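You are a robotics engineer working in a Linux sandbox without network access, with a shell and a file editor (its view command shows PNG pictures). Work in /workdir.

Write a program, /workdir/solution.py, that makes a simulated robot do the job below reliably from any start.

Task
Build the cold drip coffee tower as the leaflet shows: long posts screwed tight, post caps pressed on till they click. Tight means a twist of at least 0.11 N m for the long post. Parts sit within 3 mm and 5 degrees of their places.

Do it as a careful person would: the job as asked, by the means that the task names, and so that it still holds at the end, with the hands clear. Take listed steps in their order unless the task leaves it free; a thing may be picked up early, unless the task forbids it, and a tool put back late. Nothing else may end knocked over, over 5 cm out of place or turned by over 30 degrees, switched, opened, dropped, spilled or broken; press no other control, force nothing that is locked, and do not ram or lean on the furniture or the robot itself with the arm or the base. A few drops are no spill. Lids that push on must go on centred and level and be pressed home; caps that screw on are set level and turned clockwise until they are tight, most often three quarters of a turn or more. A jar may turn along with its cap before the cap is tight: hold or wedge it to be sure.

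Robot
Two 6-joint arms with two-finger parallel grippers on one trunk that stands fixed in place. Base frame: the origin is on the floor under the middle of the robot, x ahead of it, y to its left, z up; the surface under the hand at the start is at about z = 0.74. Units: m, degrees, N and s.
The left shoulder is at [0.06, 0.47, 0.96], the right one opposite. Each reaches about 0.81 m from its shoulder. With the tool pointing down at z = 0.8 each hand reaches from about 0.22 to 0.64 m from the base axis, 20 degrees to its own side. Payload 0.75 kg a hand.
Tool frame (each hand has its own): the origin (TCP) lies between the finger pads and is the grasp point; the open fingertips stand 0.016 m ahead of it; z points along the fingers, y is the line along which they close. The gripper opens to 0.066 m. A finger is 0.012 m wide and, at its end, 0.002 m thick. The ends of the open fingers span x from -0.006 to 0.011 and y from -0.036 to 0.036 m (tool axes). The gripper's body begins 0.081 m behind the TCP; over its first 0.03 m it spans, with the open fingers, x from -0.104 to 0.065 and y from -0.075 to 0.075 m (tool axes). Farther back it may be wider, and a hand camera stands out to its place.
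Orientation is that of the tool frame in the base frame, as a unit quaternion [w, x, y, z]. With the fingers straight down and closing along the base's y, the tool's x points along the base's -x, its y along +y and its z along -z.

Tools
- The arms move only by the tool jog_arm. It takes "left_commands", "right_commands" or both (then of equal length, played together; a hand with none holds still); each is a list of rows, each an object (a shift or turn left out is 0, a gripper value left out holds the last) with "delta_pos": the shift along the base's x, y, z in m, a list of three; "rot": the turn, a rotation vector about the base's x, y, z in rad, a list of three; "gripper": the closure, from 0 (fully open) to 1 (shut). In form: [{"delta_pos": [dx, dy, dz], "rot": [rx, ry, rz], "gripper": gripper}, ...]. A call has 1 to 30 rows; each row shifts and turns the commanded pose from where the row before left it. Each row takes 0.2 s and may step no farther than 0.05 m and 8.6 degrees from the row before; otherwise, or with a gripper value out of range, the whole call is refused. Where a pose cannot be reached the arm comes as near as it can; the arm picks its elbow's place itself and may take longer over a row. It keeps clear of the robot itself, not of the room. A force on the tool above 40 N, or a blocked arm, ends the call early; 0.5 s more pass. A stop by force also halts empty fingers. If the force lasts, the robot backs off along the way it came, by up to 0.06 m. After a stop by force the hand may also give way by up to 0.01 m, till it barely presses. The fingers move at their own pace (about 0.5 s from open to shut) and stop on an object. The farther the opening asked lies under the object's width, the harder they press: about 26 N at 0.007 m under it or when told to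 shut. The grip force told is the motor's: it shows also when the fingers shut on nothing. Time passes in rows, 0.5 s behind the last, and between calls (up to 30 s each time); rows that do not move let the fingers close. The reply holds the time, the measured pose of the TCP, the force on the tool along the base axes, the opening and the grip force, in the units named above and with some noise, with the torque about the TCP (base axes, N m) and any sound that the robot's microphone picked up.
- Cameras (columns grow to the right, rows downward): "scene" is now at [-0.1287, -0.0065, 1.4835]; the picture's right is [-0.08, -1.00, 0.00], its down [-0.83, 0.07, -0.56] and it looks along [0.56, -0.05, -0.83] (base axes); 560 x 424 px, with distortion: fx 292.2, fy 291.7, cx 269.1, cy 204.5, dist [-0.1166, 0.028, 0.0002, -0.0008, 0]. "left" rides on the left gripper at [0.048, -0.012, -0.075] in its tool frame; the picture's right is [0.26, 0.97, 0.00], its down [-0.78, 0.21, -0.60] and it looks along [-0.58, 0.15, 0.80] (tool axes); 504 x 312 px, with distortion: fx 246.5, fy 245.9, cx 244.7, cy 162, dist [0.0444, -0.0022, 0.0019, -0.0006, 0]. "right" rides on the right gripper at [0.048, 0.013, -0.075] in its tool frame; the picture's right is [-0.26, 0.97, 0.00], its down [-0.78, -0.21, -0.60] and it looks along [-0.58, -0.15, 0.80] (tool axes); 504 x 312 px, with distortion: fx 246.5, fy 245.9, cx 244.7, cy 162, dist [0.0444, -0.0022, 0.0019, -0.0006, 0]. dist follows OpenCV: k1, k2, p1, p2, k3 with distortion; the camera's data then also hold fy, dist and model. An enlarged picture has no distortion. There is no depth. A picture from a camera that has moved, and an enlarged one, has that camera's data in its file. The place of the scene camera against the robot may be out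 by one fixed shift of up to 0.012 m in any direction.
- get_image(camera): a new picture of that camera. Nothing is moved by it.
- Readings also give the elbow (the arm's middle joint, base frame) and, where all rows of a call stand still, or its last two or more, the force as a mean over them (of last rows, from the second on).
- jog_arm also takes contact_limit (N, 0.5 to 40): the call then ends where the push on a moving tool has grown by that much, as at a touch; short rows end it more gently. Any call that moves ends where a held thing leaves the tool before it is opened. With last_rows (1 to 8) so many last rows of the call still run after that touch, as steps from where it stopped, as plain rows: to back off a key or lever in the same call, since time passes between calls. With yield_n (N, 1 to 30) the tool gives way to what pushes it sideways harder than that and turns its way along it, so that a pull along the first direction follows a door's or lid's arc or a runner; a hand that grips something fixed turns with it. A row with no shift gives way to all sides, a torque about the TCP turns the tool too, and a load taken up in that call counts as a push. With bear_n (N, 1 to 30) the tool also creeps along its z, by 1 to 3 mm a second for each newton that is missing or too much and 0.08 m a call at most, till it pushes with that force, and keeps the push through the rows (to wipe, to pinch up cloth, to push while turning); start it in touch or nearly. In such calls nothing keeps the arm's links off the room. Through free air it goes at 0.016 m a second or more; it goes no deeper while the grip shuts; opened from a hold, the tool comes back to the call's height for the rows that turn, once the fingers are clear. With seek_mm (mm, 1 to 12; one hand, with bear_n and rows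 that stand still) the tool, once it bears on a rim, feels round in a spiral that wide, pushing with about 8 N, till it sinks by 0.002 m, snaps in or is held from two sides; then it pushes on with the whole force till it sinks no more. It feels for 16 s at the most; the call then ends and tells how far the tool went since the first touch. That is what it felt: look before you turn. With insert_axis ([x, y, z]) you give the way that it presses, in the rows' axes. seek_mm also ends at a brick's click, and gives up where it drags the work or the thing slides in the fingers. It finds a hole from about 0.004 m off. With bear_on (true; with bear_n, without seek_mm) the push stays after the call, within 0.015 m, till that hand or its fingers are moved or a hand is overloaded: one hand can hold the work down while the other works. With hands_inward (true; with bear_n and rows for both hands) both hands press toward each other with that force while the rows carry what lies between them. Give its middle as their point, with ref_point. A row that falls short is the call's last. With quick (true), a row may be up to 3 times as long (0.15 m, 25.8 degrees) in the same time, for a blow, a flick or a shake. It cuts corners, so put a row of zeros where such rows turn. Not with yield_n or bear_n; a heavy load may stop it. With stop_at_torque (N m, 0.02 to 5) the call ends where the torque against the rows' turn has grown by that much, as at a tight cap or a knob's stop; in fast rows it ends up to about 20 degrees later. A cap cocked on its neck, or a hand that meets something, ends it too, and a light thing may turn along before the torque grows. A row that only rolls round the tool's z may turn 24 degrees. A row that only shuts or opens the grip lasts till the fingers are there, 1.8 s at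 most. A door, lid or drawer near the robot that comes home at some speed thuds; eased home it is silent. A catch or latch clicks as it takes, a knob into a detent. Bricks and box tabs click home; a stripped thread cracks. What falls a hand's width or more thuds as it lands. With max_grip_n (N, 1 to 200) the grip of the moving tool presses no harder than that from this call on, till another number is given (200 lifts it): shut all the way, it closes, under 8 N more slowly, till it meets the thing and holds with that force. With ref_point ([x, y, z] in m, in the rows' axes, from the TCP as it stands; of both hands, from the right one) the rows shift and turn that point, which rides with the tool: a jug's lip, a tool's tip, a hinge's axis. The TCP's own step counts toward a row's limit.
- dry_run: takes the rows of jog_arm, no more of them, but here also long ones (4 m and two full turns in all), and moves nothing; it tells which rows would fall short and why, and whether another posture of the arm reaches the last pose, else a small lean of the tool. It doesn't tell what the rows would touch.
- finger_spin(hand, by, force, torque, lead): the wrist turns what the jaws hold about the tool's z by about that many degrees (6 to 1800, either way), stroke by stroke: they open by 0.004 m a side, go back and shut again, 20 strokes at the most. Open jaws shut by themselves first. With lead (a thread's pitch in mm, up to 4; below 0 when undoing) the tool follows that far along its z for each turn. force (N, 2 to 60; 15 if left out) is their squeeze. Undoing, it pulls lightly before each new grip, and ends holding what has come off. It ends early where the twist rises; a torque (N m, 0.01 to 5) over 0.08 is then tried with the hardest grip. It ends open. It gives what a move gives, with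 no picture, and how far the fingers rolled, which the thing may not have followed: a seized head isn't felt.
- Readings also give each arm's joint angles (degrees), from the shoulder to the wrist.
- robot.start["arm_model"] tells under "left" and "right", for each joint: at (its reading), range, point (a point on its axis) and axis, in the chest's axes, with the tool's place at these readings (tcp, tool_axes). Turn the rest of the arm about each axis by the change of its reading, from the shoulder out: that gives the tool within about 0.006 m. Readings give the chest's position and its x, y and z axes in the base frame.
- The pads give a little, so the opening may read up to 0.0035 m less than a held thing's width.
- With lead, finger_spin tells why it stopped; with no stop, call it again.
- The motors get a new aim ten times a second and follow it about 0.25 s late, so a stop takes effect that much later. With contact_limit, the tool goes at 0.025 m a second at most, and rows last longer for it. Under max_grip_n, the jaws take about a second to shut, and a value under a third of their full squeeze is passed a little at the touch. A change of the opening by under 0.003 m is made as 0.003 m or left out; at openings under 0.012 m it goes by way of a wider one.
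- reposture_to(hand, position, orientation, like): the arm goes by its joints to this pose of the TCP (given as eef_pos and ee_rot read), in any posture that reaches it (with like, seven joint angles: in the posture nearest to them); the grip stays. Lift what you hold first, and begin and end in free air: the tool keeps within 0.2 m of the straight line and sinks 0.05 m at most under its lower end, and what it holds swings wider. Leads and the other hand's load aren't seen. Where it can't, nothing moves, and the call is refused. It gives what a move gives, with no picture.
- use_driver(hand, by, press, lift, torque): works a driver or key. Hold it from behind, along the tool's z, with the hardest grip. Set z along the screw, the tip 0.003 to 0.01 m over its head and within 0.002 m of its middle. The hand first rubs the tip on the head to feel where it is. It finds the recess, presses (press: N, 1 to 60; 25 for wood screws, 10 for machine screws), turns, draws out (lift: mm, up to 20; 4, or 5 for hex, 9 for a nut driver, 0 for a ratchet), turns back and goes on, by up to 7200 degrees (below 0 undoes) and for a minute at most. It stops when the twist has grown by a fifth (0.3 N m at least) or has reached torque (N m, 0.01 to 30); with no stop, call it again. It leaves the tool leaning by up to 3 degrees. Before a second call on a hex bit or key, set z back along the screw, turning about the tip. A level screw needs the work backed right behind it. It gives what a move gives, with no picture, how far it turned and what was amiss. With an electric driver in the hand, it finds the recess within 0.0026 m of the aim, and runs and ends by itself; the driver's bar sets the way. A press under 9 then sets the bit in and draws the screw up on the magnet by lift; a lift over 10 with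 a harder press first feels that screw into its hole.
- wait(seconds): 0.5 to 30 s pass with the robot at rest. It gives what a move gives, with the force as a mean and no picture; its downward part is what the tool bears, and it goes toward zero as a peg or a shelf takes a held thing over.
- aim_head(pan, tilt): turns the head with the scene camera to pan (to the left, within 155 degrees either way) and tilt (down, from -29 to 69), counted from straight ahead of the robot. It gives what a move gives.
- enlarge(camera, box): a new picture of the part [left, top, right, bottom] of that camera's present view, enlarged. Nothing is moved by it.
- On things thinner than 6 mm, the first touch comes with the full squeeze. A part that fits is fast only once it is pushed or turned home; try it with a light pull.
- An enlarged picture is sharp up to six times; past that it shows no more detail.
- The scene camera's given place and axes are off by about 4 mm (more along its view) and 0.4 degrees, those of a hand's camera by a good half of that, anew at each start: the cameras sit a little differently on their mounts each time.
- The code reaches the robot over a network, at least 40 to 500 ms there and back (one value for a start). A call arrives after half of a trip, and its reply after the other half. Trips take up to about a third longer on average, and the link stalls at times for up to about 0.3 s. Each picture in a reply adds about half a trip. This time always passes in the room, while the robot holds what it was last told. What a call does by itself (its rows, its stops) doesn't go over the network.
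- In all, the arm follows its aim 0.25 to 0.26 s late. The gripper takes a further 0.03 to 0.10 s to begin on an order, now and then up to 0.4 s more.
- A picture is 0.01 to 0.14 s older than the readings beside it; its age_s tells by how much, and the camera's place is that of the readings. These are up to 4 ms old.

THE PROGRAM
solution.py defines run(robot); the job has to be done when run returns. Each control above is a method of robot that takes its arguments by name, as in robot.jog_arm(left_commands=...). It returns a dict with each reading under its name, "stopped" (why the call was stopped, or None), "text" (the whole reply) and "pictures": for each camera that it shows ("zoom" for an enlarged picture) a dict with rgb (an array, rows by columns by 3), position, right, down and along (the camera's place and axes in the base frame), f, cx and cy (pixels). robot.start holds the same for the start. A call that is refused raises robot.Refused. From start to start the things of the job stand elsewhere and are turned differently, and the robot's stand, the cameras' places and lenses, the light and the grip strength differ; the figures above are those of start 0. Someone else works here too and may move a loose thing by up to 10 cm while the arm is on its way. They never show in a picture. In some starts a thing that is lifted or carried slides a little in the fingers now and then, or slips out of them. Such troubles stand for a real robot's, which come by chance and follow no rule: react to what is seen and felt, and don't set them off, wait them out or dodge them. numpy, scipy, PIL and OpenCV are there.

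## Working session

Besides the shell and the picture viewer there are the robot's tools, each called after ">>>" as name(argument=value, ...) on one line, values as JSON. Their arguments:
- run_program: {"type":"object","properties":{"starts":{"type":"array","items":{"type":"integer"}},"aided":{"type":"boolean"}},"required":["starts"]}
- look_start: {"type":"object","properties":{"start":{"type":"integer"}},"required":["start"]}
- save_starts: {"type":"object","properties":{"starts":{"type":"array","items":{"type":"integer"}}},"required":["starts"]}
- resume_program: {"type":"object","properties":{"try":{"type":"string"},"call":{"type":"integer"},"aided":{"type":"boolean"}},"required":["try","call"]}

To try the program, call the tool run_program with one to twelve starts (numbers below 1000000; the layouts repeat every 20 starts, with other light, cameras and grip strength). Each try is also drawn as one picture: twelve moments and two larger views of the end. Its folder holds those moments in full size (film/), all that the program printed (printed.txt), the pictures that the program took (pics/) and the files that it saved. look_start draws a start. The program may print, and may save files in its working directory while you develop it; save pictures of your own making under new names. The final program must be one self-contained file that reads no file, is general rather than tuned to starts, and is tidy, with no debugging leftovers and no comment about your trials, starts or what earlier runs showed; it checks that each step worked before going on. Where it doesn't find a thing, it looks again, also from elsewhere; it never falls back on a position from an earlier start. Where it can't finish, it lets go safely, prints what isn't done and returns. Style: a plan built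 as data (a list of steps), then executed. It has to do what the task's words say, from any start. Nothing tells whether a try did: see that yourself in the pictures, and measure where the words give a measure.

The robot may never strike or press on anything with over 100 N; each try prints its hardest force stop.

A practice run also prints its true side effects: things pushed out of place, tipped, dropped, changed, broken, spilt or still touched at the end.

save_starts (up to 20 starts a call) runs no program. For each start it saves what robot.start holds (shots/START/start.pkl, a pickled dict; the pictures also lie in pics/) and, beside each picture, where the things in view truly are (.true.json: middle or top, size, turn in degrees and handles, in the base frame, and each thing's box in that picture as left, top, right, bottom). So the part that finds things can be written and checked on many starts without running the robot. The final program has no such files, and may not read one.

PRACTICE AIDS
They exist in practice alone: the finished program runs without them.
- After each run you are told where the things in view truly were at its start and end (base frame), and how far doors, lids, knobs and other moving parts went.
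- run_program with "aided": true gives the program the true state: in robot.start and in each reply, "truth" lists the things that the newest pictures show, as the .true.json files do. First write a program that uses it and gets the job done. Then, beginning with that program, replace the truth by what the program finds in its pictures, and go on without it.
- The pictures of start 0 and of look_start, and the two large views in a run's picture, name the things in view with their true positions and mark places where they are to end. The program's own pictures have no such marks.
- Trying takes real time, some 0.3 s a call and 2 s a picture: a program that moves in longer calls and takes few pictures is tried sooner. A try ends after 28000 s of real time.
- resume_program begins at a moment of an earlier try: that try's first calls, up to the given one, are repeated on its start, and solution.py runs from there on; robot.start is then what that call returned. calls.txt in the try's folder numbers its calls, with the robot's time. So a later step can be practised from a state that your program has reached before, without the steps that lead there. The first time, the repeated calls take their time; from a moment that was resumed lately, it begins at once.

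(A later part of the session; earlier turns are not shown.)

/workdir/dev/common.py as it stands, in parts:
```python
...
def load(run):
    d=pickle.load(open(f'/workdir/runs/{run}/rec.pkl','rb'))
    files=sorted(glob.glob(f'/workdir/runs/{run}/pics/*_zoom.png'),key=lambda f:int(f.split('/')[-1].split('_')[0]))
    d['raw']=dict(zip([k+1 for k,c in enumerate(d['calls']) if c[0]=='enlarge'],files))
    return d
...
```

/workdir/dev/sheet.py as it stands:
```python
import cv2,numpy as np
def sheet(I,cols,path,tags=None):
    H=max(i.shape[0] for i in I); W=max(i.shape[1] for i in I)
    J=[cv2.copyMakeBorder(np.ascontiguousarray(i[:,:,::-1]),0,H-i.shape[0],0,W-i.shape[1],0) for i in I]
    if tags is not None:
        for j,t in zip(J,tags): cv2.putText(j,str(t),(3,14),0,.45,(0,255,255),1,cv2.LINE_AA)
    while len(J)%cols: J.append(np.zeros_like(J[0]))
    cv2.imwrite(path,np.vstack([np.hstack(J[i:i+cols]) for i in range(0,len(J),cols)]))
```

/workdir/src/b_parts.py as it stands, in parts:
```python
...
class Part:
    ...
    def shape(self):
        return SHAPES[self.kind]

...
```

View /workdir/runs/018_start12/film.png

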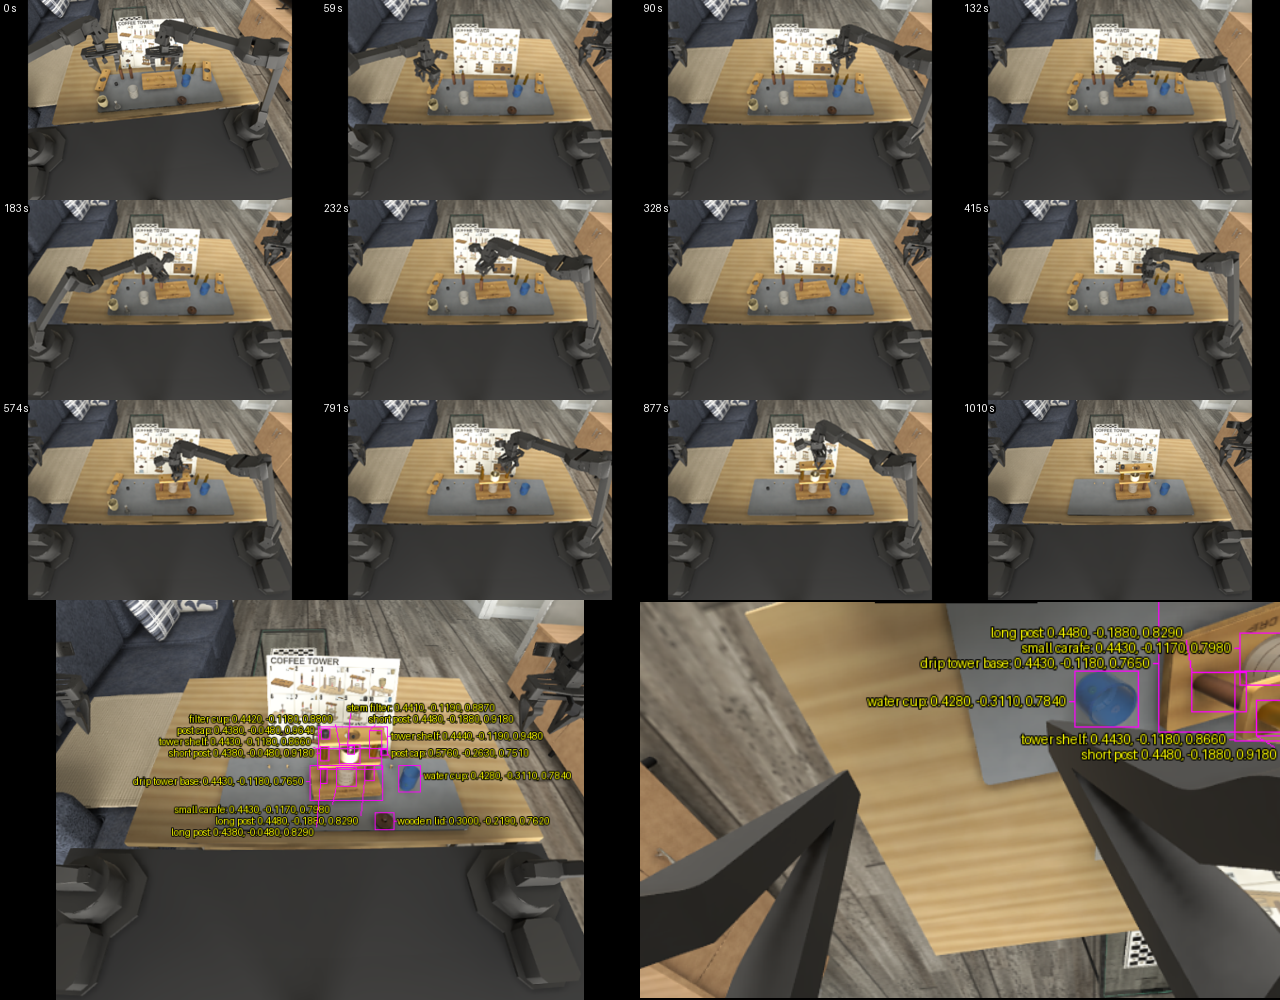

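```bash
cd /workdir; cat src/f_planning.py
```

```text
# ---------------------------------------------------------------- grasps and paths

LEAST_ROOM = 3 * MM
HEADINGS = np.arange(24) * 15 * DEG
LEANS = np.array([0, 10, 20, 30, 40, 50, 60, 75, 90, 110, 130]) * DEG
LIFT = 0.035
RELAY_COST = 5.0


class Obstacles:
    """The robot's trunk, the things in the room apart from the ignored ones, and further (shape, pose) pairs."""

    def __init__(self, world, ignored=(), further=()):
        self.world = world
        self.things = [(part.shape, world.where(part)) for part in world.parts
                       if part.kind != "mat" and part.carrier not in SIDES and part not in ignored] + [*TRUNK, *further]

    def room(self, points, far=0.04):
        """The distance of each point from the nearest thing, at most far."""
        flat = points.reshape(-1, 3)
        room = np.full(len(flat), far)
        low, high = flat.min(axis=0), flat.max(axis=0)
        for shape, where in self.things:
            middle = apply(where, shape.middle)
            if norm(middle - np.clip(middle, low, high)) < shape.size + far:
                near = np.flatnonzero(np.einsum("ij,ij->i", flat - middle, flat - middle) < (shape.size + far) ** 2)
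                room[near] = np.minimum(room[near], shape.distance(apply(inverse(where), flat[near])))
        return room.reshape(points.shape[:-1])

    def room_for(self, tools, points, grazing=False):
        """For each tool pose, the least room around these points of the tool frame.

        With grazing, the fingertips may come close to the floor."""
        placed = points @ tools[:, :3, :3].transpose(0, 2, 1) + tools[:, None, :3, 3]
        floor = (placed[..., 2] - floor_under(self.world, placed)) * np.where(grazing & (points[:, 2] > -0.01), 8, 1)
        return np.minimum(self.room(placed), floor).min(axis=1)


def above_floor(world, part):
    """The part's pose, raised where the estimate has it sunk into the floor."""
    where = world.where(part)
    skin = apply(where, part.shape.skin())
    return shifted(where, UP * max((floor_under(world, skin) - skin[:, 2]).max(), 0))


def opening_for(shape):
    return min(FULL_OPENING, (shape.grip[1] + np.clip(0.8 * shape.grip[1], 12, 18)) * MM)


def grasp_pose(shape, lean):
    """The tool's pose in the frame of a part that it holds with this lean. Thin parts are held across by the tips."""
    height, ahead = shape.grip[0] + abs(np.sin(2 * lean)), PAD_AHEAD
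    if abs(lean) > 45 * DEG and shape.waist:
        height, ahead = shape.waist, 12 * MM if shape.grip[1] < 30 else PAD_AHEAD
    return pose(UP * height * MM) @ about(1, np.pi - lean) @ pose(-UP * ahead)


def grips_for(shape):
    """The ways to hold a part: (side, grasp)."""
    leans = [lean for lean in np.r_[LEANS, -LEANS[1:]] if shape.waist or abs(lean) < 55 * DEG]
    grasps = [grasp_pose(shape, lean) for lean in leans]
    points = hand_points(opening_for(shape))
    return [(side, grasp) for grasp in grasps if shape.distance(apply(grasp, points)).min() > MM for side in SIDES]


def stand_off(shape):
    """How far the tool goes back along its z to be clear of the part."""
    return max(shape.height - shape.grip[0] + 30, 50) * MM


def turns_of(shape):
    """The turns about its own z that leave a part looking the same."""
    return np.array([about(2, a) for a in (HEADINGS[::12] if shape.slab else HEADINGS)])


def strain(side, tools):
    """What it costs the arm to hold these tool poses; infinite where it cannot."""
    q = joints_for(side, tools)
    degrees = q / DEG
    cost = ((np.maximum(55 - degrees[..., 2], 0) / 18) ** 2 + (np.maximum(35 - degrees[..., 4], 0) / 12) ** 2
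            + (degrees[..., 3] / 70) ** 2 + (degrees[..., 5] / 130) ** 4)
    return np.where(within_limits(q), cost, np.inf)


def holding_cost(side, shape, tools):
    """The arm's strain, and a price for leaning the tool."""
    lean = np.arccos(np.clip(-tools[..., 2, 2], -1, 1))
    return np.where(lean < 80 * DEG, strain(side, tools) + (lean / ((40 if shape.slab else 55) * DEG)) ** 2, np.inf)


def best_stance(obstacles, side, shape, where, grasp, rise):
    """The cheapest tool pose for holding a part at this place with this grasp: (cost, pose).

    The hand must be able to come in along its z, and to carry the part straight up by rise."""
    tools = where @ turns_of(shape) @ grasp
    backed = [tools @ pose(-UP * stand_off(shape) * share) for share in (0.4, 1)]
    lifted = shifted(tools, UP * rise)
    cost = ((holding_cost(side, shape, tools) + holding_cost(side, shape, lifted)) / 2
            + np.where(strain(side, backed[1]) < np.inf, 0, np.inf))
    points = hand_points(opening_for(shape))
    best = np.inf, None
    for k in np.argsort(cost):
        if cost[k] >= best[0]:
            break
        room = obstacles.room_for(np.array([tools[k], backed[0][k], backed[1][k], lifted[k]]), points, True).min()
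        total = cost[k] + (max(16 * MM - room, 0) / (6 * MM)) ** 2
        if room > LEAST_ROOM and total < best[0]:
            best = total, tools[k]
    return best


def within_reach(side, tool):
    """Joint angles for the tool pose, drawn in towards the shoulder where the arm's reach asks for that."""
    wrist = tool[:3, 3] - tool[:3, 2] * HAND - SHOULDER[side]
    reach = np.sqrt(max(0.59 ** 2 - wrist[2] ** 2, 0.01))
    drawn_in = shifted(tool, -wrist * [1, 1, 0] * max(1 - reach / norm(wrist[:2]), 0))
    return np.clip(joints_for(side, drawn_in), JOINT_LOW, JOINT_HIGH)


def interpolate(side, corners, step, turn):
    """Joint angles along straight lines through the corners, at most a step and a turn of the tool apart."""
    path = [corners[0]]
    for a, b in zip(corners, corners[1:]):
        tools = [forward(side, a + (b - a) * share)[0] for share in np.linspace(0, 1, 7)]
        size = max(max(norm(m[:3, 3] - n[:3, 3]) / step, norm(rotation_vector(m[:3, :3] @ n[:3, :3].T)) / turn)
                   for m, n in zip(tools, tools[1:]))
        count = max(int(np.ceil(6 * size)), 1)
        path += [a + (b - a) * (k + 1) / count for k in range(count)]
    return path


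def plan_path(world, side, goal):
    """Joint angles, one a row, of a clear way from where the arm is to the goal angles; slow where it is narrow."""
    obstacles, start = Obstacles(world), world.joints[side]
    points, held = hand_points(world.gap[side]), world.held_by(side)
    if held:
        points = np.vstack([points, apply(held.local, held.shape.skin())])

    def room_along(path):
        tools = np.array([world.correction(side, q)[0] @ forward(side, q)[0] for q in path])
        forearms = np.array([np.linspace(*links(side, q)[1:], 8) for q in path])
        return np.minimum(obstacles.room_for(tools, points), obstacles.room(forearms, far=0.08).min(axis=1) - 0.038)

    def corners(vias):
        return [start, *[within_reach(side, via) for via in vias], goal]

    def rated(vias):
        room = room_along(interpolate(side, corners(vias), 15 * MM, 6 * DEG))
        lacking = max(min(LEAST_ROOM, room[0] - MM, room[-1] - MM) - room.min(), 0)
        return lacking, len(room) + ((np.maximum(30 * MM - room, 0) / (5 * MM)) ** 2).sum(), room.min(), vias

    def price(way):
        return way[1] + (2000 + 300 * way[0] / MM) * (way[0] > 0)

    ends = [forward(side, q)[0] for q in (start, goal)]
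    ways = [rated([])]
    for extra in (0.01, 0.04, 0.09, 0.15, 0.22, 0.3):
        if ways[-1][2] < 30 * MM:
            top = max(end[2, 3] for end in ends) + extra
            ways.append(rated([shifted(end, UP * (top - end[2, 3])) for end in ends]))
    best, chance = min(ways, key=price), np.random.default_rng(0)
    fair = min(*room_along([start, goal]), 15 * MM) - MM
    for trial in range(200):
        if best[2] >= fair or (trial >= 50 and best[0] == 0):
            break
        vias = list(best[3] or ends)
        vias[trial % 2] = shifted(vias[trial % 2], chance.normal(0, 0.02 + 0.02 * (trial % 3), 3))
        best = min(best, rated(vias), key=price)
    if best[0] > 0:
        raise Setback(f"no clear way for the {side} arm")
    path = interpolate(side, corners(best[3]), 10 * MM, 1.85 * DEG)
    room, rows, k = room_along(path), [start], 0
    while k < len(path) - 1:
        k = min(k + int(np.clip(room[k:k + 5].min() / (7 * MM), 1, 4)), len(path) - 1)
        rows.append(path[k])
    return rows


@dataclass
class Leg:
    """One carry: the hand, its pose in the part's frame as it takes it, and the part's pose as it is put down."""
    cost: float
    part: Part
    side: str
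    grasp: np.ndarray
    end: np.ndarray
    relay: bool


def relay_spots(obstacles, shape, rests, groups):
    """A few clear spots on the mat, with a price for crowding, that suit some grip from each of the groups."""
    world = obstacles.world
    mat, half = world.where(world.of_kind("mat")[0]), np.array(SHAPES["mat"].slab[:2]) * MM - 12 * MM
    step = 0.02 if len(rests) < 7 else 0.04
    places = apply(mat, np.array([[x, y, 0] for x in np.arange(-half[0], half[0], step)
                                  for y in np.arange(-half[1], half[1], step)]))
    places[:, 2] = floor_under(world, places)
    spots = np.array([shifted(rest, place) for place in places for rest in rests])
    points = shape.skin() @ spots[:, :3, :3].transpose(0, 2, 1) + spots[:, None, :3, 3]
    room = obstacles.room(points).min(axis=1)
    usable = np.all(abs(apply(inverse(mat), points)[..., :2]) < half, axis=(1, 2)) & (room > 12 * MM)
    spots, crowding = spots[usable], (np.maximum(35 * MM - room[usable], 0) / (14 * MM)) ** 2
    turned = spots[:, None] @ turns_of(shape)[::1 if shape.slab else 2]
    guess = crowding + sum(np.min([holding_cost(side, shape, turned @ grasp).min(axis=1, initial=np.inf)
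                                   for side, grasp in group], axis=0) for group in groups)
    chosen = []
    for k in np.argsort(guess):
        if guess[k] < np.inf and len(chosen) < 12 and all(norm(spots[k] - other).sum() > 0.035 for other, _ in chosen):
            chosen.append((spots[k], crowding[k]))
    return chosen


def plan_leg(world, part, goal, rise, shunned, later=None, ignored=()):
    """The first carry of the cheapest way to bring a part to its goal, maybe by way of spots on the mat.

    shunned are earlier legs that went wrong. With later, a list of (shape, pose) that will stand in the room
    by the time the part is needed, the part is only put aside. The ignored parts do not count as obstacles."""
    shape, start = part.shape, above_floor(world, part)
    now, then = Obstacles(world, [part, *ignored]), Obstacles(world, [part, *ignored], later or ())
    grips = grips_for(shape)
    failed = [leg for leg in shunned if leg.part is part]

    def dislike(side, grasp):
        sideways, foot_unseen = grasp[2, 2] > -0.7, inverse(grasp)[0, 3] > 0.03
        tried = sum(leg.side == side and norm(leg.grasp[2] - grasp[2]) < 0.25 for leg in failed)
        return 1.0 * sideways + 1.0 * foot_unseen + 2.0 * tried

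    def stances(obstacles, where, height):
        return [best_stance(obstacles, side, shape, where, grasp, height) for side, grasp in grips]

    def as_held(side, grasp):
        tools = start @ turns_of(shape) @ grasp
        misfit = norm((tools - world.where(side))[:, :3, :3].reshape(-1, 9))
        return (0.0 if side == part.carrier and misfit.min() < 0.33 else np.inf), tools[misfit.argmin()]

    takes = [as_held(*grip) for grip in grips] if part.carrier in SIDES else stances(now, start, LIFT)
    places, tolls = [takes, stances(then, goal, rise)], [np.inf, 0.0]
    groups = [[grip for grip, (cost, _) in zip(grips, place) if cost < np.inf] for place in places]
    groups[1] = groups[1] or (grips if later is not None else [])
    upright = [about(2, a) for a in (HEADINGS[:12:2] if shape.slab else [0])]
    lying = [about(2, a) @ rest for rest in ([] if shape.slab else fallen_poses(shape))
             if abs(rest[2, 2]) < 0.3 for a in HEADINGS[::2]]
    across = [(side, grasp) for side, grasp in grips if 0.2 < -grasp[2, 2] < 0.6]
    searches = [([], RELAY_COST + 3), ([(upright, groups)], 25)]
    if lying and across and tilt(start) > 0.5:
        searches.append(([(lying, [groups[0], across]), (upright, [across, groups[1]])], 0))
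    if not all(groups):
        return None
    for relays, enough in searches:
        for rests, suited in relays:
            for spot, crowding in relay_spots(then, shape, rests, suited):
                places.append(stances(then, spot, LIFT))
                tolls.append(RELAY_COST + crowding + 4.0 * sum(norm((leg.end - spot)[:3, 3]) < 0.04 for leg in failed))
        holds = np.array([[cost for cost, _ in place] for place in places]) + [dislike(*grip) for grip in grips]
        carries = (holds[:, None] + holds).min(axis=2) + tolls
        onward = np.r_[np.inf, 0, np.full(len(places) - 2, np.inf if later is None else 60)]
        for _ in range(2):
            onward[2:] = np.minimum(onward, (carries + onward).min(axis=1))[2:]
        total = carries[0] + onward
        total[1] = total[1] if later is None else np.inf
        if total.min() < enough:
            break
    if total.min() == np.inf:
        return None
    there = total.argmin()
    grip = (holds[0] + holds[there]).argmin()
    grasp = inverse(start) @ takes[grip][1]
    return Leg(total.min(), part, grips[grip][0], grasp, places[there][grip][1] @ inverse(grasp), there != 1)
```

>>> save_starts(starts=[10,11,12,13,14,32,52,72])

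```text
shots/10: start.pkl, pics/000_scene.true.json, pics/000_right.true.json, pics/000_left.true.json
shots/11: start.pkl, pics/000_scene.true.json, pics/000_right.true.json, pics/000_left.true.json
shots/12: start.pkl, pics/000_scene.true.json, pics/000_right.true.json, pics/000_left.true.json
shots/13: start.pkl, pics/000_scene.true.json, pics/000_right.true.json, pics/000_left.true.json
shots/14: start.pkl, pics/000_scene.true.json, pics/000_right.true.json, pics/000_left.true.json
shots/32: start.pkl, pics/000_scene.true.json, pics/000_right.true.json, pics/000_left.true.json
shots/52: start.pkl, pics/000_scene.true.json, pics/000_right.true.json, pics/000_left.true.json
shots/72: start.pkl, pics/000_scene.true.json, pics/000_right.true.json, pics/000_left.true.json
```

```bash
cd /workdir; ls runs/018_start12/ov | head -20 | tr '\n' ' '; grep -E "SURVEY|LEG|SETBACK|DOUBT" runs/018_start12/log.txt | cut -c1-420 | head -8; cat dev/fv.py; ls runs/018_start12/ck | tr '\n' ' '
```

```text
013.jpg 013_raw.png 015.jpg 016.jpg 018.jpg 019.jpg 021.jpg 022.jpg 024.jpg 025.jpg 028.jpg 029.jpg 031.jpg 032.jpg 035.jpg 036.jpg 038.jpg 039.jpg 041.jpg 042.jpg [13 8] SURVEY lost [] tower 1 base [465 -99 765] | long po [517 131 807] | long po [517  71 807] | carafe [378  62 781] | shelf [518 257 753] | filter  [332 234 776] | stem fi [304 156 779] | short p [ 515 -270  794] | short p [ 515 -330  794] | shelf [ 520 -434  754] | cap [470 170 758] | cap [ 584 -257  750] t100 | water c [ 421 -257  784] | lid [ 307 -213  763]
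[52 90] LEG water cup right RELAY cost 5.2 grasp lean 0 from [ 417. -261.  750.] [ 30.  26. 104.  -0.  50.   4.] to [ 432. -307.  750.] [ 24.  25. 106.   0.  49.  -6.]
[88 124] SURVEY lost [] tower 1 base [ 463 -103  767] | long po [515 127 810] | long po [514  67 809] | carafe [375  58 784] | shelf [516 252 757] | filter  [330 231 779] | stem fi [302 153 781] | short p [ 511 -274  796] | short p [ 511 -334  796] | shelf [ 516 -438  756] | cap [468 165 761] | cap [ 581 -262  752] t101 | water c [ 433 -308  786] | lid [ 304 -217  763]
[114 154] SURVEY lost [] tower 1 base [ 452 -113  767] | long po [515 127 810] | long po [514  67 809] | carafe [375  58 784] | shelf [516 252 757] | filter  [330 231 779] | stem fi [302 153 781] | short p [ 511 -273  796] | short p [ 511 -334  796] | shelf [ 516 -438  756] | cap [468 166 761] | cap [ 581 -261  752] t101 | water c [ 433 -308  786] | lid [ 304 -216  763]
[114 154] LEG long post left  cost 0.6 grasp lean 20 from [515. 127. 751.] [-36.  40.  79.  -4.  42.  12.] to [445. -44. 776.] [-53.  54.  47.  -1.  59.   2.]
[244 328] SURVEY lost [] tower 2 base [ 453 -115  767] | long po [515  65 810] | carafe [376  57 784] | shelf [516 251 757] | filter  [331 229 779] | stem fi [303 151 782] | short p [ 512 -275  796] | short p [ 512 -335  796] | shelf [ 517 -439  756] | cap [469 164 761] | cap [ 583 -263  752] t101 | water c [ 434 -310  786] | lid [ 305 -218  764]
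[244 328] LEG long post right  cost 3.8 grasp lean 40 from [516.  65. 751.] [  54.   61.   44.  -24.   39. -142.] to [ 462. -184.  776.] [22. 50. 61. 34. 92. 53.]
[360 487] SURVEY lost [] tower 3 base [ 446 -117  768] | carafe [376  57 784] | shelf [516 250 758] | filter  [330 229 779] | stem fi [302 151 782] | short p [ 511 -276  797] | short p [ 510 -336  796] | shelf [ 514 -440  757] | cap [469 164 761] | cap [ 581 -264  752] t101 | water c [ 432 -310  787] | lid [ 303 -218  764]
# draws recorded fits (green/red) and the estimated poses (blue) on the raw pictures: fv.py RUN call[s]...
exec(open('/workdir/dev/common.py').read())
d=load(sys.argv[1]); I=[];T=[]
for a in sys.argv[2:]:
    n=int(a.rstrip('s')); scene=a.endswith('s')
    rs=[r for r in d['rec'] if (r['camera']=='scene')==scene and r['call'] in((n,n+1) if scene else (n,))]
    r=rs[0]; pic=picture_of(d,dict(r,call=n)); im=cv2.resize(pic.rgb,None,fx=1.5,fy=1.5,interpolation=cv2.INTER_CUBIC)
    def dots(shape,where,c):
        for x,y in (visible_outline(pic,shape,where).pixels+.5)*1.5-.5: cv2.circle(im,(int(x*16),int(y*16)),14,c,-1,cv2.LINE_AA,4)
    for r in rs:
        for k,where,sup,cnt,good in r['fits']:
            if k>=0:
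                shape=SHAPES[r['parts'][k][0]]
                if not good: dots(shape,inverse(r['cam'])@r['parts'][k][1],(0,120,255))
                dots(shape,where,(0,255,0) if good else (255,0,0))
    I.append(im);T.append(a)
sheet(I,2,'/workdir/pics/a.png',T)
114.pkl 165.pkl 2.pkl 235.pkl 244.pkl 285.pkl 351.pkl 397.pkl 446.pkl 493.pkl 543.pkl 592.pkl 636.pkl 723.pkl 768.pkl 788.pkl 801.pkl 813.pkl 823.pkl 833.pkl 843.pkl 
```

```bash
cd /workdir; for s in 12 32 52 72; do python3 - <<E
import json
for t in json.load(open('shots/$s/pics/000_scene.true.json')) if isinstance(json.load(open('shots/$s/pics/000_scene.true.json')),list) else json.load(open('shots/$s/pics/000_scene.true.json'))['things']:
    if 'cap' in t['name']: print($s,{k:v for k,v in t.items() if k!='box'})
E
done; python3 - <<E
import cv2,numpy as np
a=cv2.imread('/workdir/runs/018_start12/ov/013_raw.png'); b=cv2.imread('/workdir/runs/018_start12/ov/013.jpg'); print(a.shape)
cv2.imwrite('/workdir/pics/a.png',cv2.resize(a,None,fx=1200/a.shape[1],fy=1200/a.shape[1],interpolation=cv2.INTER_AREA))
E
```

```text
12 {'name': 'post cap', 'centre': [0.465, 0.162, 0.757], 'size': [0.02, 0.02, 0.019], 'yaw': -122.0, 'tilt': 0, 'foot_top_z': [0.748, 0.767]}
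12 {'name': 'post cap', 'centre': [0.576, -0.263, 0.751], 'size': [0.02, 0.02, 0.019], 'yaw': -72.0, 'tilt': 134, 'foot_top_z': [0.736, 0.766]}
32 {'name': 'post cap', 'centre': [0.465, 0.162, 0.757], 'size': [0.02, 0.02, 0.019], 'yaw': -122.0, 'tilt': 0, 'foot_top_z': [0.748, 0.767]}
32 {'name': 'post cap', 'centre': [0.576, -0.263, 0.751], 'size': [0.02, 0.02, 0.019], 'yaw': -72.0, 'tilt': 134, 'foot_top_z': [0.736, 0.766]}
52 {'name': 'post cap', 'centre': [0.465, 0.162, 0.757], 'size': [0.02, 0.02, 0.019], 'yaw': -122.0, 'tilt': 0, 'foot_top_z': [0.748, 0.767]}
52 {'name': 'post cap', 'centre': [0.576, -0.263, 0.751], 'size': [0.02, 0.02, 0.019], 'yaw': -72.0, 'tilt': 134, 'foot_top_z': [0.736, 0.766]}
72 {'name': 'post cap', 'centre': [0.465, 0.162, 0.757], 'size': [0.02, 0.02, 0.019], 'yaw': -122.0, 'tilt': 0, 'foot_top_z': [0.748, 0.767]}
72 {'name': 'post cap', 'centre': [0.576, -0.263, 0.751], 'size': [0.02, 0.02, 0.019], 'yaw': -72.0, 'tilt': 134, 'foot_top_z': [0.736, 0.766]}
(760, 2080, 3)
```

View /workdir/pics/a.png

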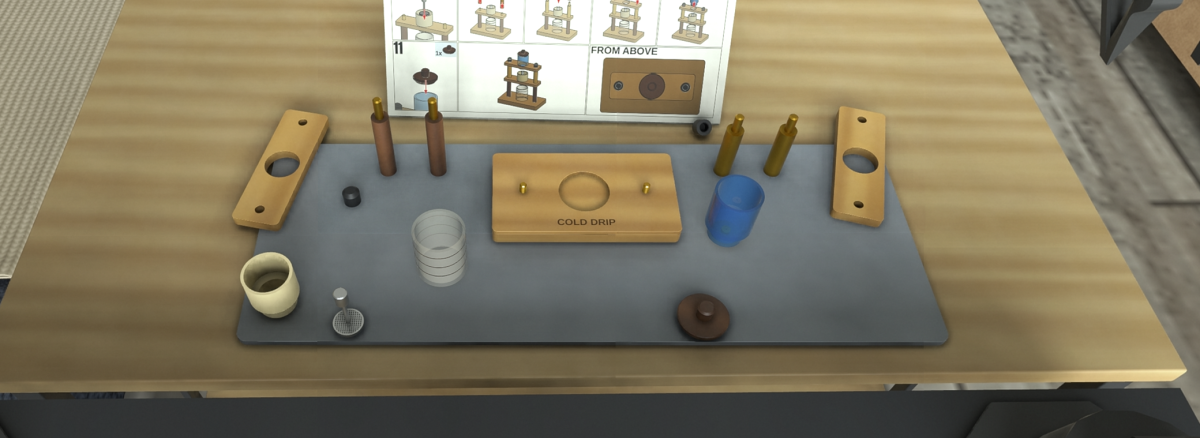

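```bash
cd /workdir; cat src/e_search.py; cat dev/common.py
```

```text
# ---------------------------------------------------------------- finding parts

MAT_AREA = np.array([[x, y, 0.008] for x in (-0.52, 0.52) for y in (-0.19, 0.29)])
MAT_SPOTS = np.array([[x, y, 0.008] for x in np.linspace(-0.35, 0.35, 29) for y in np.linspace(-0.12, 0.12, 11)])
LEAFLET_LEAN = 62.5 * DEG
ATTITUDES = ("standing", "lying", "leaning")
LIKELY_PLACES = 4000
TINT_TOLERANCE = np.array([0.55, 0.17, 0.3])


def floor_under(world, points, kinds=("mat",)):
    """The height of the table, or of the highest board of these kinds, under each point."""
    height = np.full(points.shape[:-1], TABLE_TOP + world.table.local[2, 3])
    for board in world.parts:
        if board.kind in kinds and board.carrier not in SIDES:
            where, (length, width, _, top) = world.where(board), np.array(board.shape.slab) * MM
            over = np.all(abs((points - where[:3, 3])[..., :2] @ where[:2, :2]) < [length, width], axis=-1)
            height[over] = np.maximum(height[over], where[2, 3] + top)
    return height


def on_floor(shape, turn):
    """The pose of a shape that is turned like this, with its middle over the origin and its lowest point at z = 0."""
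    return shifted(turn, -np.r_[apply(turn, shape.middle)[:2], apply(turn, shape.skin())[:, 2].min()])


def fallen_poses(shape):
    """The ways other than upright in which a round part can lie."""
    profile = np.array([[sign * r, z] for _, _, r, *ends in shape.tubes for z in ends for sign in (1, -1)])
    hull, poses = ConvexHull(profile), []
    for (a, b), (outward, upward, _) in zip(profile[hull.simplices], hull.equations):
        share = ([0, 0.45 * shape.height] - a) @ (b - a) / ((b - a) @ (b - a))
        if outward > -1e-6 and upward > -0.999 and 0 < share < 1 and norm(b - a) >= 12:
            poses.append(on_floor(shape, about(1, np.arctan2(outward, -upward))))
    return poses


def resting_poses(shape, attitude, step):
    """The poses, over the origin, in which to look for a part that stands, lies or leans on something."""
    if attitude == "standing":
        rests = [np.eye(4)]
    elif attitude == "lying":
        rests = [] if shape.slab else fallen_poses(shape)
    else:
        pitches = (-32, -18, -8, 8, 18, 32) if shape.slab else (18, 40, 60, 75, 110, 125)
        rests = [on_floor(shape, about(1, pitch * DEG)) for pitch in pitches]
    turns = np.arange(0, np.pi if shape.slab else 2 * np.pi, 1.4 * step / shape.size)
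    return [about(2, a) @ rest for rest in rests for a in (turns if shape.slab or abs(rest[2, 2]) < 0.999 else [0])]


def unexplained_edges(world, picture, camera, shrink):
    """The picture's edge maps without the outlines of the known parts and the drawings on the leaflet."""
    maps = picture.edge_map(shrink)
    explained = np.zeros(maps.shape[1:], np.uint8)
    for part in world.parts:
        where = inverse(camera) @ world.where(part)
        outline = visible_outline(picture, part.shape, where)
        dashes = outline.normals @ [[0, 1], [-1, 0]] * 0.035 * part.shape.size * picture.focal
        dashes /= apply(where, outline.points)[:, 2:]
        ends = np.stack([outline.pixels - dashes, outline.pixels + dashes], axis=1)
        cv2.polylines(explained, list((ends / shrink + 0.5).astype(np.int32)), False, 1, 3)
        if part.kind == "leaflet":
            rim = apply(where, part.shape.edge_points * 1.02)
            cv2.fillConvexPoly(explained, cv2.convexHull((picture.pixels(rim) / shrink).astype(np.int32)), 1)
    return np.where(explained, np.minimum(maps, 0.02), maps)


def likely_poses(world, picture, shape, attitude, corners):
    """Tries the part's outline all over the area between the corners. Gives the best poses and the grid's step."""
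    camera = world.camera(picture)[0]
    step = 2 * MM + 0.07 * np.sqrt(shape.radius * shape.size)
    low, high = corners.min(axis=0), corners.max(axis=0)
    places = np.stack(np.meshgrid(*[np.arange(low[k], high[k], step) for k in (0, 1)], [0.0]), -1).reshape(-1, 3)
    places[:, 2] = floor_under(world, places, ("mat",) if attitude == "leaning" else ("mat", "base", "shelf"))
    seen = apply(inverse(camera), places)
    shown = (seen[:, 2] > 0.05) & picture.shows(picture.pixels(seen))
    places, seen = places[shown], seen[shown]
    if not len(places):
        return [], step
    shrink = int(np.clip(0.6 * step * picture.focal / np.median(seen[:, 2]), 1, 12) + 0.5)
    maps = unexplained_edges(world, picture, camera, shrink)
    if attitude != "standing":
        busy = cv2.GaussianBlur(np.maximum(maps.max(axis=0) - 0.03, 0), (0, 0), 0.7 * shape.size / step)
        x, y = (picture.pixels(seen) / shrink).astype(int).T
        busiest = np.argsort(-busy[y, x])[:LIKELY_PLACES]
        places, seen = places[busiest], seen[busiest]
    cells = np.unique(np.floor(seen[:, :2] / seen[:, 2:] / 0.22), axis=0, return_inverse=True)[1].ravel()
    trials = []
    for rest in resting_poses(shape, attitude, step):
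        for cell in range(cells.max() + 1):
            members = np.flatnonzero(cells == cell)
            where = inverse(camera) @ shifted(rest, places[members].mean(axis=0))
            outline = visible_outline(picture, shape, where)
            if len(outline.points) >= FEW:
                spacing = 0.13 * shape.size * picture.focal / max(where[2, 3], 0.05)
                few = np.unique(outline.pixels // spacing @ [1, 1000], return_index=True)[1]
                points = seen[members, None] + apply(rest, outline.points[few]) @ camera[:3, :3]
                score = picture.match(picture.pixels(points), outline.normals[few], shrink, maps) * len(few) ** 0.5
                trials += [(score[k], shifted(rest, places[members[k]])) for k in np.argsort(-score)[:12]]
    trials.sort(key=lambda trial: -trial[0])
    solids = [(part.shape, inverse(world.where(part))) for part in world.parts if part.kind not in ("mat", "peg")]
    best = []
    for _, where in trials[:1000]:
        middle = apply(where, shape.middle[None])
        apart = all(norm(where[:2] - other[:2]) @ [1, 1] > 0.8 or norm((where - other)[:3, 3]) > 3 * step for other in best)
        if (apart and all(solid.distance(apply(into, middle))[0] > 5 * MM for solid, into in solids)
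                and has_its_tint(world, picture, shape, inverse(camera) @ where, 1.5)):
            best.append(where)
            if len(best) == 10:
                break
    return best, step


def has_its_tint(world, picture, shape, where, leniency=1.0):
    """Whether the colour of a part at this pose in the camera's frame, against that of the mat, may be the right one."""
    mat, camera = world.of_kind("mat")[0], world.camera(picture)[0]
    colours = []
    for points in (apply(where, shape.middle + 0.6 * (shape.skin() - shape.middle)),
                   apply(inverse(camera) @ world.where(mat), MAT_SPOTS)):
        pixels = picture.pixels(points)
        pixels = pixels[picture.shows(pixels) & (points[:, 2] > 0.02)]
        if len(pixels) < 12:
            return True
        colours.append(np.median(picture.sample(pixels[None])[0], axis=0) + 5)
    red, green, blue = np.log(colours[0] / colours[1])
    tint = np.array([(red + green + blue) / 3, red - green, blue - green])
    return np.all(abs(tint - shape.tint) < leniency * TINT_TOLERANCE)


def plausible(world, picture, part, fit, least_share):
    """Whether enough of the fitted part shows, and it has the right colour and stands clear of the known ones."""
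    eye = inverse(fit.where)[:3, 3]
    whole = np.sum(~part.shape.hides(part.shape.outline(eye)[0], eye))
    if fit.support < 0.72 or fit.count < max(24, least_share * whole):
        return False
    points = apply(world.camera(picture)[0] @ fit.where, part.shape.skin())
    clear = all(np.mean(other.shape.distance(apply(inverse(world.where(other)), points)) < -2.5 * MM) < 0.3
                for other in world.parts if other is not part and other.kind not in ("mat", "peg"))
    trace("tint", part.kind, None, clear, fit.support, fit.count)
    return clear and has_its_tint(world, picture, part.shape, fit.where)


def settled(world, part, where, step, attitude):
    """A guess (pose, covariance) for a part that rests near this pose. Across the edge of the mat it may lean."""
    if attitude == "leaning":
        return where, level_spread(part.shape, where, 7, 1.3 * step / MM)
    points, middle = apply(where, part.shape.skin()), apply(where, part.shape.middle)
    uneven = np.ptp(floor_under(world, middle + 1.2 * (points - middle))) > 2 * MM and part.kind != "base"
    if uneven:
        x, y, _ = (points - middle).T
        roll, pitch, rise = linprog([0, 0, 1], -np.c_[y, -x, np.ones(len(x))], points[:, 2] - floor_under(world, points),
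                                    bounds=[(-0.25, 0.25), (-0.25, 0.25), (None, None)]).x
        where = pose(middle + UP * rise, [roll, pitch, 0]) @ pose(-middle) @ where
    upright = tilt(where) < 0.3
    lean = 4 if uneven or not upright else 0.3
    turn = 0.1 if upright and not part.shape.slab else np.degrees(step / part.shape.size)
    return where, level_spread(part.shape, where, (lean, lean, turn), (step / MM, step / MM, 3 if uneven else 0.6))


def find(world, picture, part, corners, attitude="standing", hints=()):
    """Looks for a part at the hinted poses and in the area between the corners, and learns its pose if it is there."""
    part.found, found = False, []
    poses, step = likely_poses(world, picture, part.shape, attitude, corners)
    poses = [where if where[:3, 0] @ part.local[:3, 0] > 0 else where @ about(2, np.pi) for where in poses]
    guesses = [(settled(world, part, where, step, attitude), 0.5) for where in poses]
    guesses += [((where, level_spread(part.shape, where, 2, (1.5, 1.5, 4))), 0.2) for where in hints]
    before = part.local, part.carrier, world.cov.copy()
    for guess, least_share in guesses:
        world.restart(part, *guess)
        fit = fit_part(world, picture, part)
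        if fit and fit.good and plausible(world, picture, part, fit, least_share):
            found.append(((fit.support - 0.5) * fit.count ** 0.5, guess))
    part.local, part.carrier, world.cov = before
    part.found = False
    if found:
        world.restart(part, *max(found, key=lambda option: option[0])[1])
        observe(world, picture, [part])
    return part.found


def find_board(world, picture, part):
    """Finds the mat as a grey field, or the leaflet as a white one, that does not go on beyond its rim."""
    red, green, blue = np.moveaxis(picture.smooth + 5, -1, 0)
    warmth = np.log(red / blue)
    half = np.array([*part.shape.slab[:2], np.inf]) * MM
    if part.kind == "mat":
        shade = green / np.median(green[warmth > np.percentile(warmth, 85)])
        field = np.clip(2 - warmth / 0.14, 0, 1) * np.clip(shade / 0.12 - 3.3, 0, 1) * (shade < 1.3)
        rest, distances = np.eye(4), np.arange(0.28, 0.6, 0.008)
    else:
        field = np.clip(blue / np.percentile(blue, 98) / 0.2 - 3.3, 0, 1)
        rest, distances = about(0, LEAFLET_LEAN) @ pose([0, half[1], 0]), np.arange(0.45, 0.85, 0.008)
    rim = part.shape.edge_points[:len(part.shape.edge_points) // 2:2]
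    bands = np.vstack([rim * (1 + offset * MM / half) for offset in (-30, -8, 8, 20)])
    into_camera = inverse(world.camera(picture)[0])
    places = np.array([[x, y, TABLE_TOP] for x in distances for y in np.arange(-0.4, 0.4, 0.008)])
    best = -np.inf, None
    for turn in np.arange(-116, -63, 2) * DEG:
        pixels = picture.pixels(apply(into_camera, places[:, None] + apply(about(2, turn) @ rest, bands)))
        values = cv2.remap(field.astype(np.float32), pixels.astype(np.float32), None, cv2.INTER_LINEAR)
        inner, outer = values.reshape(len(places), 2, -1).mean(axis=2).T
        contrast = np.where(inner > 0.4, inner - 3 * outer, -np.inf)
        if contrast.max() > best[0]:
            best = contrast.max(), pose(places[contrast.argmax()], UP * turn) @ rest
    trace("board", part.kind, best[0], field)
    if best[1] is not None:
        lean = 0.1 if part.kind == "mat" else 1
        world.restart(part, best[1], level_spread(part.shape, best[1], (lean, lean, 1.5), (6, 6, 0.3)))
        observe(world, picture, [part])
import sys,pickle,time,glob,json; sys.path.insert(0,'/workdir/dev')
from sheet import sheet
for _f in sorted(glob.glob('/workdir/src/[a-y]_*.py')): exec(compile(open(_f).read(),_f,'exec'))
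from scipy.spatial.transform import Rotation as Ro
np.set_printoptions(precision=2,suppress=True,linewidth=220)
KIND={'drip tower base':'base','small carafe':'carafe','tower shelf':'shelf','wooden lid':'lid','post cap':'cap','grey drying mat':'mat','coffee tower leaflet':'leaflet'}
def rpose(r,h):
    w,x,y,z=r[h+'_ee_rot']; m=pose(r[h+'_eef_pos']); m[:3,:3]=Ro.from_quat([x,y,z,w]).as_matrix(); return m
def rj(r,h): return np.radians(np.array(r[h+'_joint angles'])[[0,1,3,4,5,6]])*([-1,1,1,-1,1,-1] if h=='left' else 1)
L=[]
def trace(what,*a):
    if what=="fit": L.append(a[1:])
def draw(pic,L):
    im=pic.rgb.copy(); im[pic.covered>0]//=2
    for part,fit,ok in L:
        for x,y in visible_outline(pic,part.shape,fit.where)[0]: cv2.circle(im,(int(x*16),int(y*16)),12,(0,255,0) if ok else (255,0,0),-1,cv2.LINE_AA,4)
    return im
U=np.repeat([DEG,MM],3)
def load(run):
    d=pickle.load(open(f'/workdir/runs/{run}/rec.pkl','rb'))
    files=sorted(glob.glob(f'/workdir/runs/{run}/pics/*_zoom.png'),key=lambda f:int(f.split('/')[-1].split('_')[0]))
    d['raw']=dict(zip([k+1 for k,c in enumerate(d['calls']) if c[0]=='enlarge'],files))
    return d
def picture_of(d,r): return Picture(r['camera'],cv2.imread(d['raw'][r['call']])[:,:,::-1].copy(),r['given'],r['focal'],r['centre'])
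def world_from(r):
    w=World()
    for h in SIDES: w.note_arm(h,r['reading'][h],r['joints'][h],r['gap'][h])
    for k,W,c in r['parts']:
        p=w.add(k); w.restart(p,W,spread(.1,.1))
        if c: w.hand_over(p,c)
    return w
def overview(run):
    d=pickle.load(open(f'/workdir/runs/{run}/overview.pkl','rb'))
    return Picture('scene',np.load(f'/workdir/runs/{run}/overview.npy').astype(np.float32),*d['over']),Picture('scene',*d['plain']),d
```

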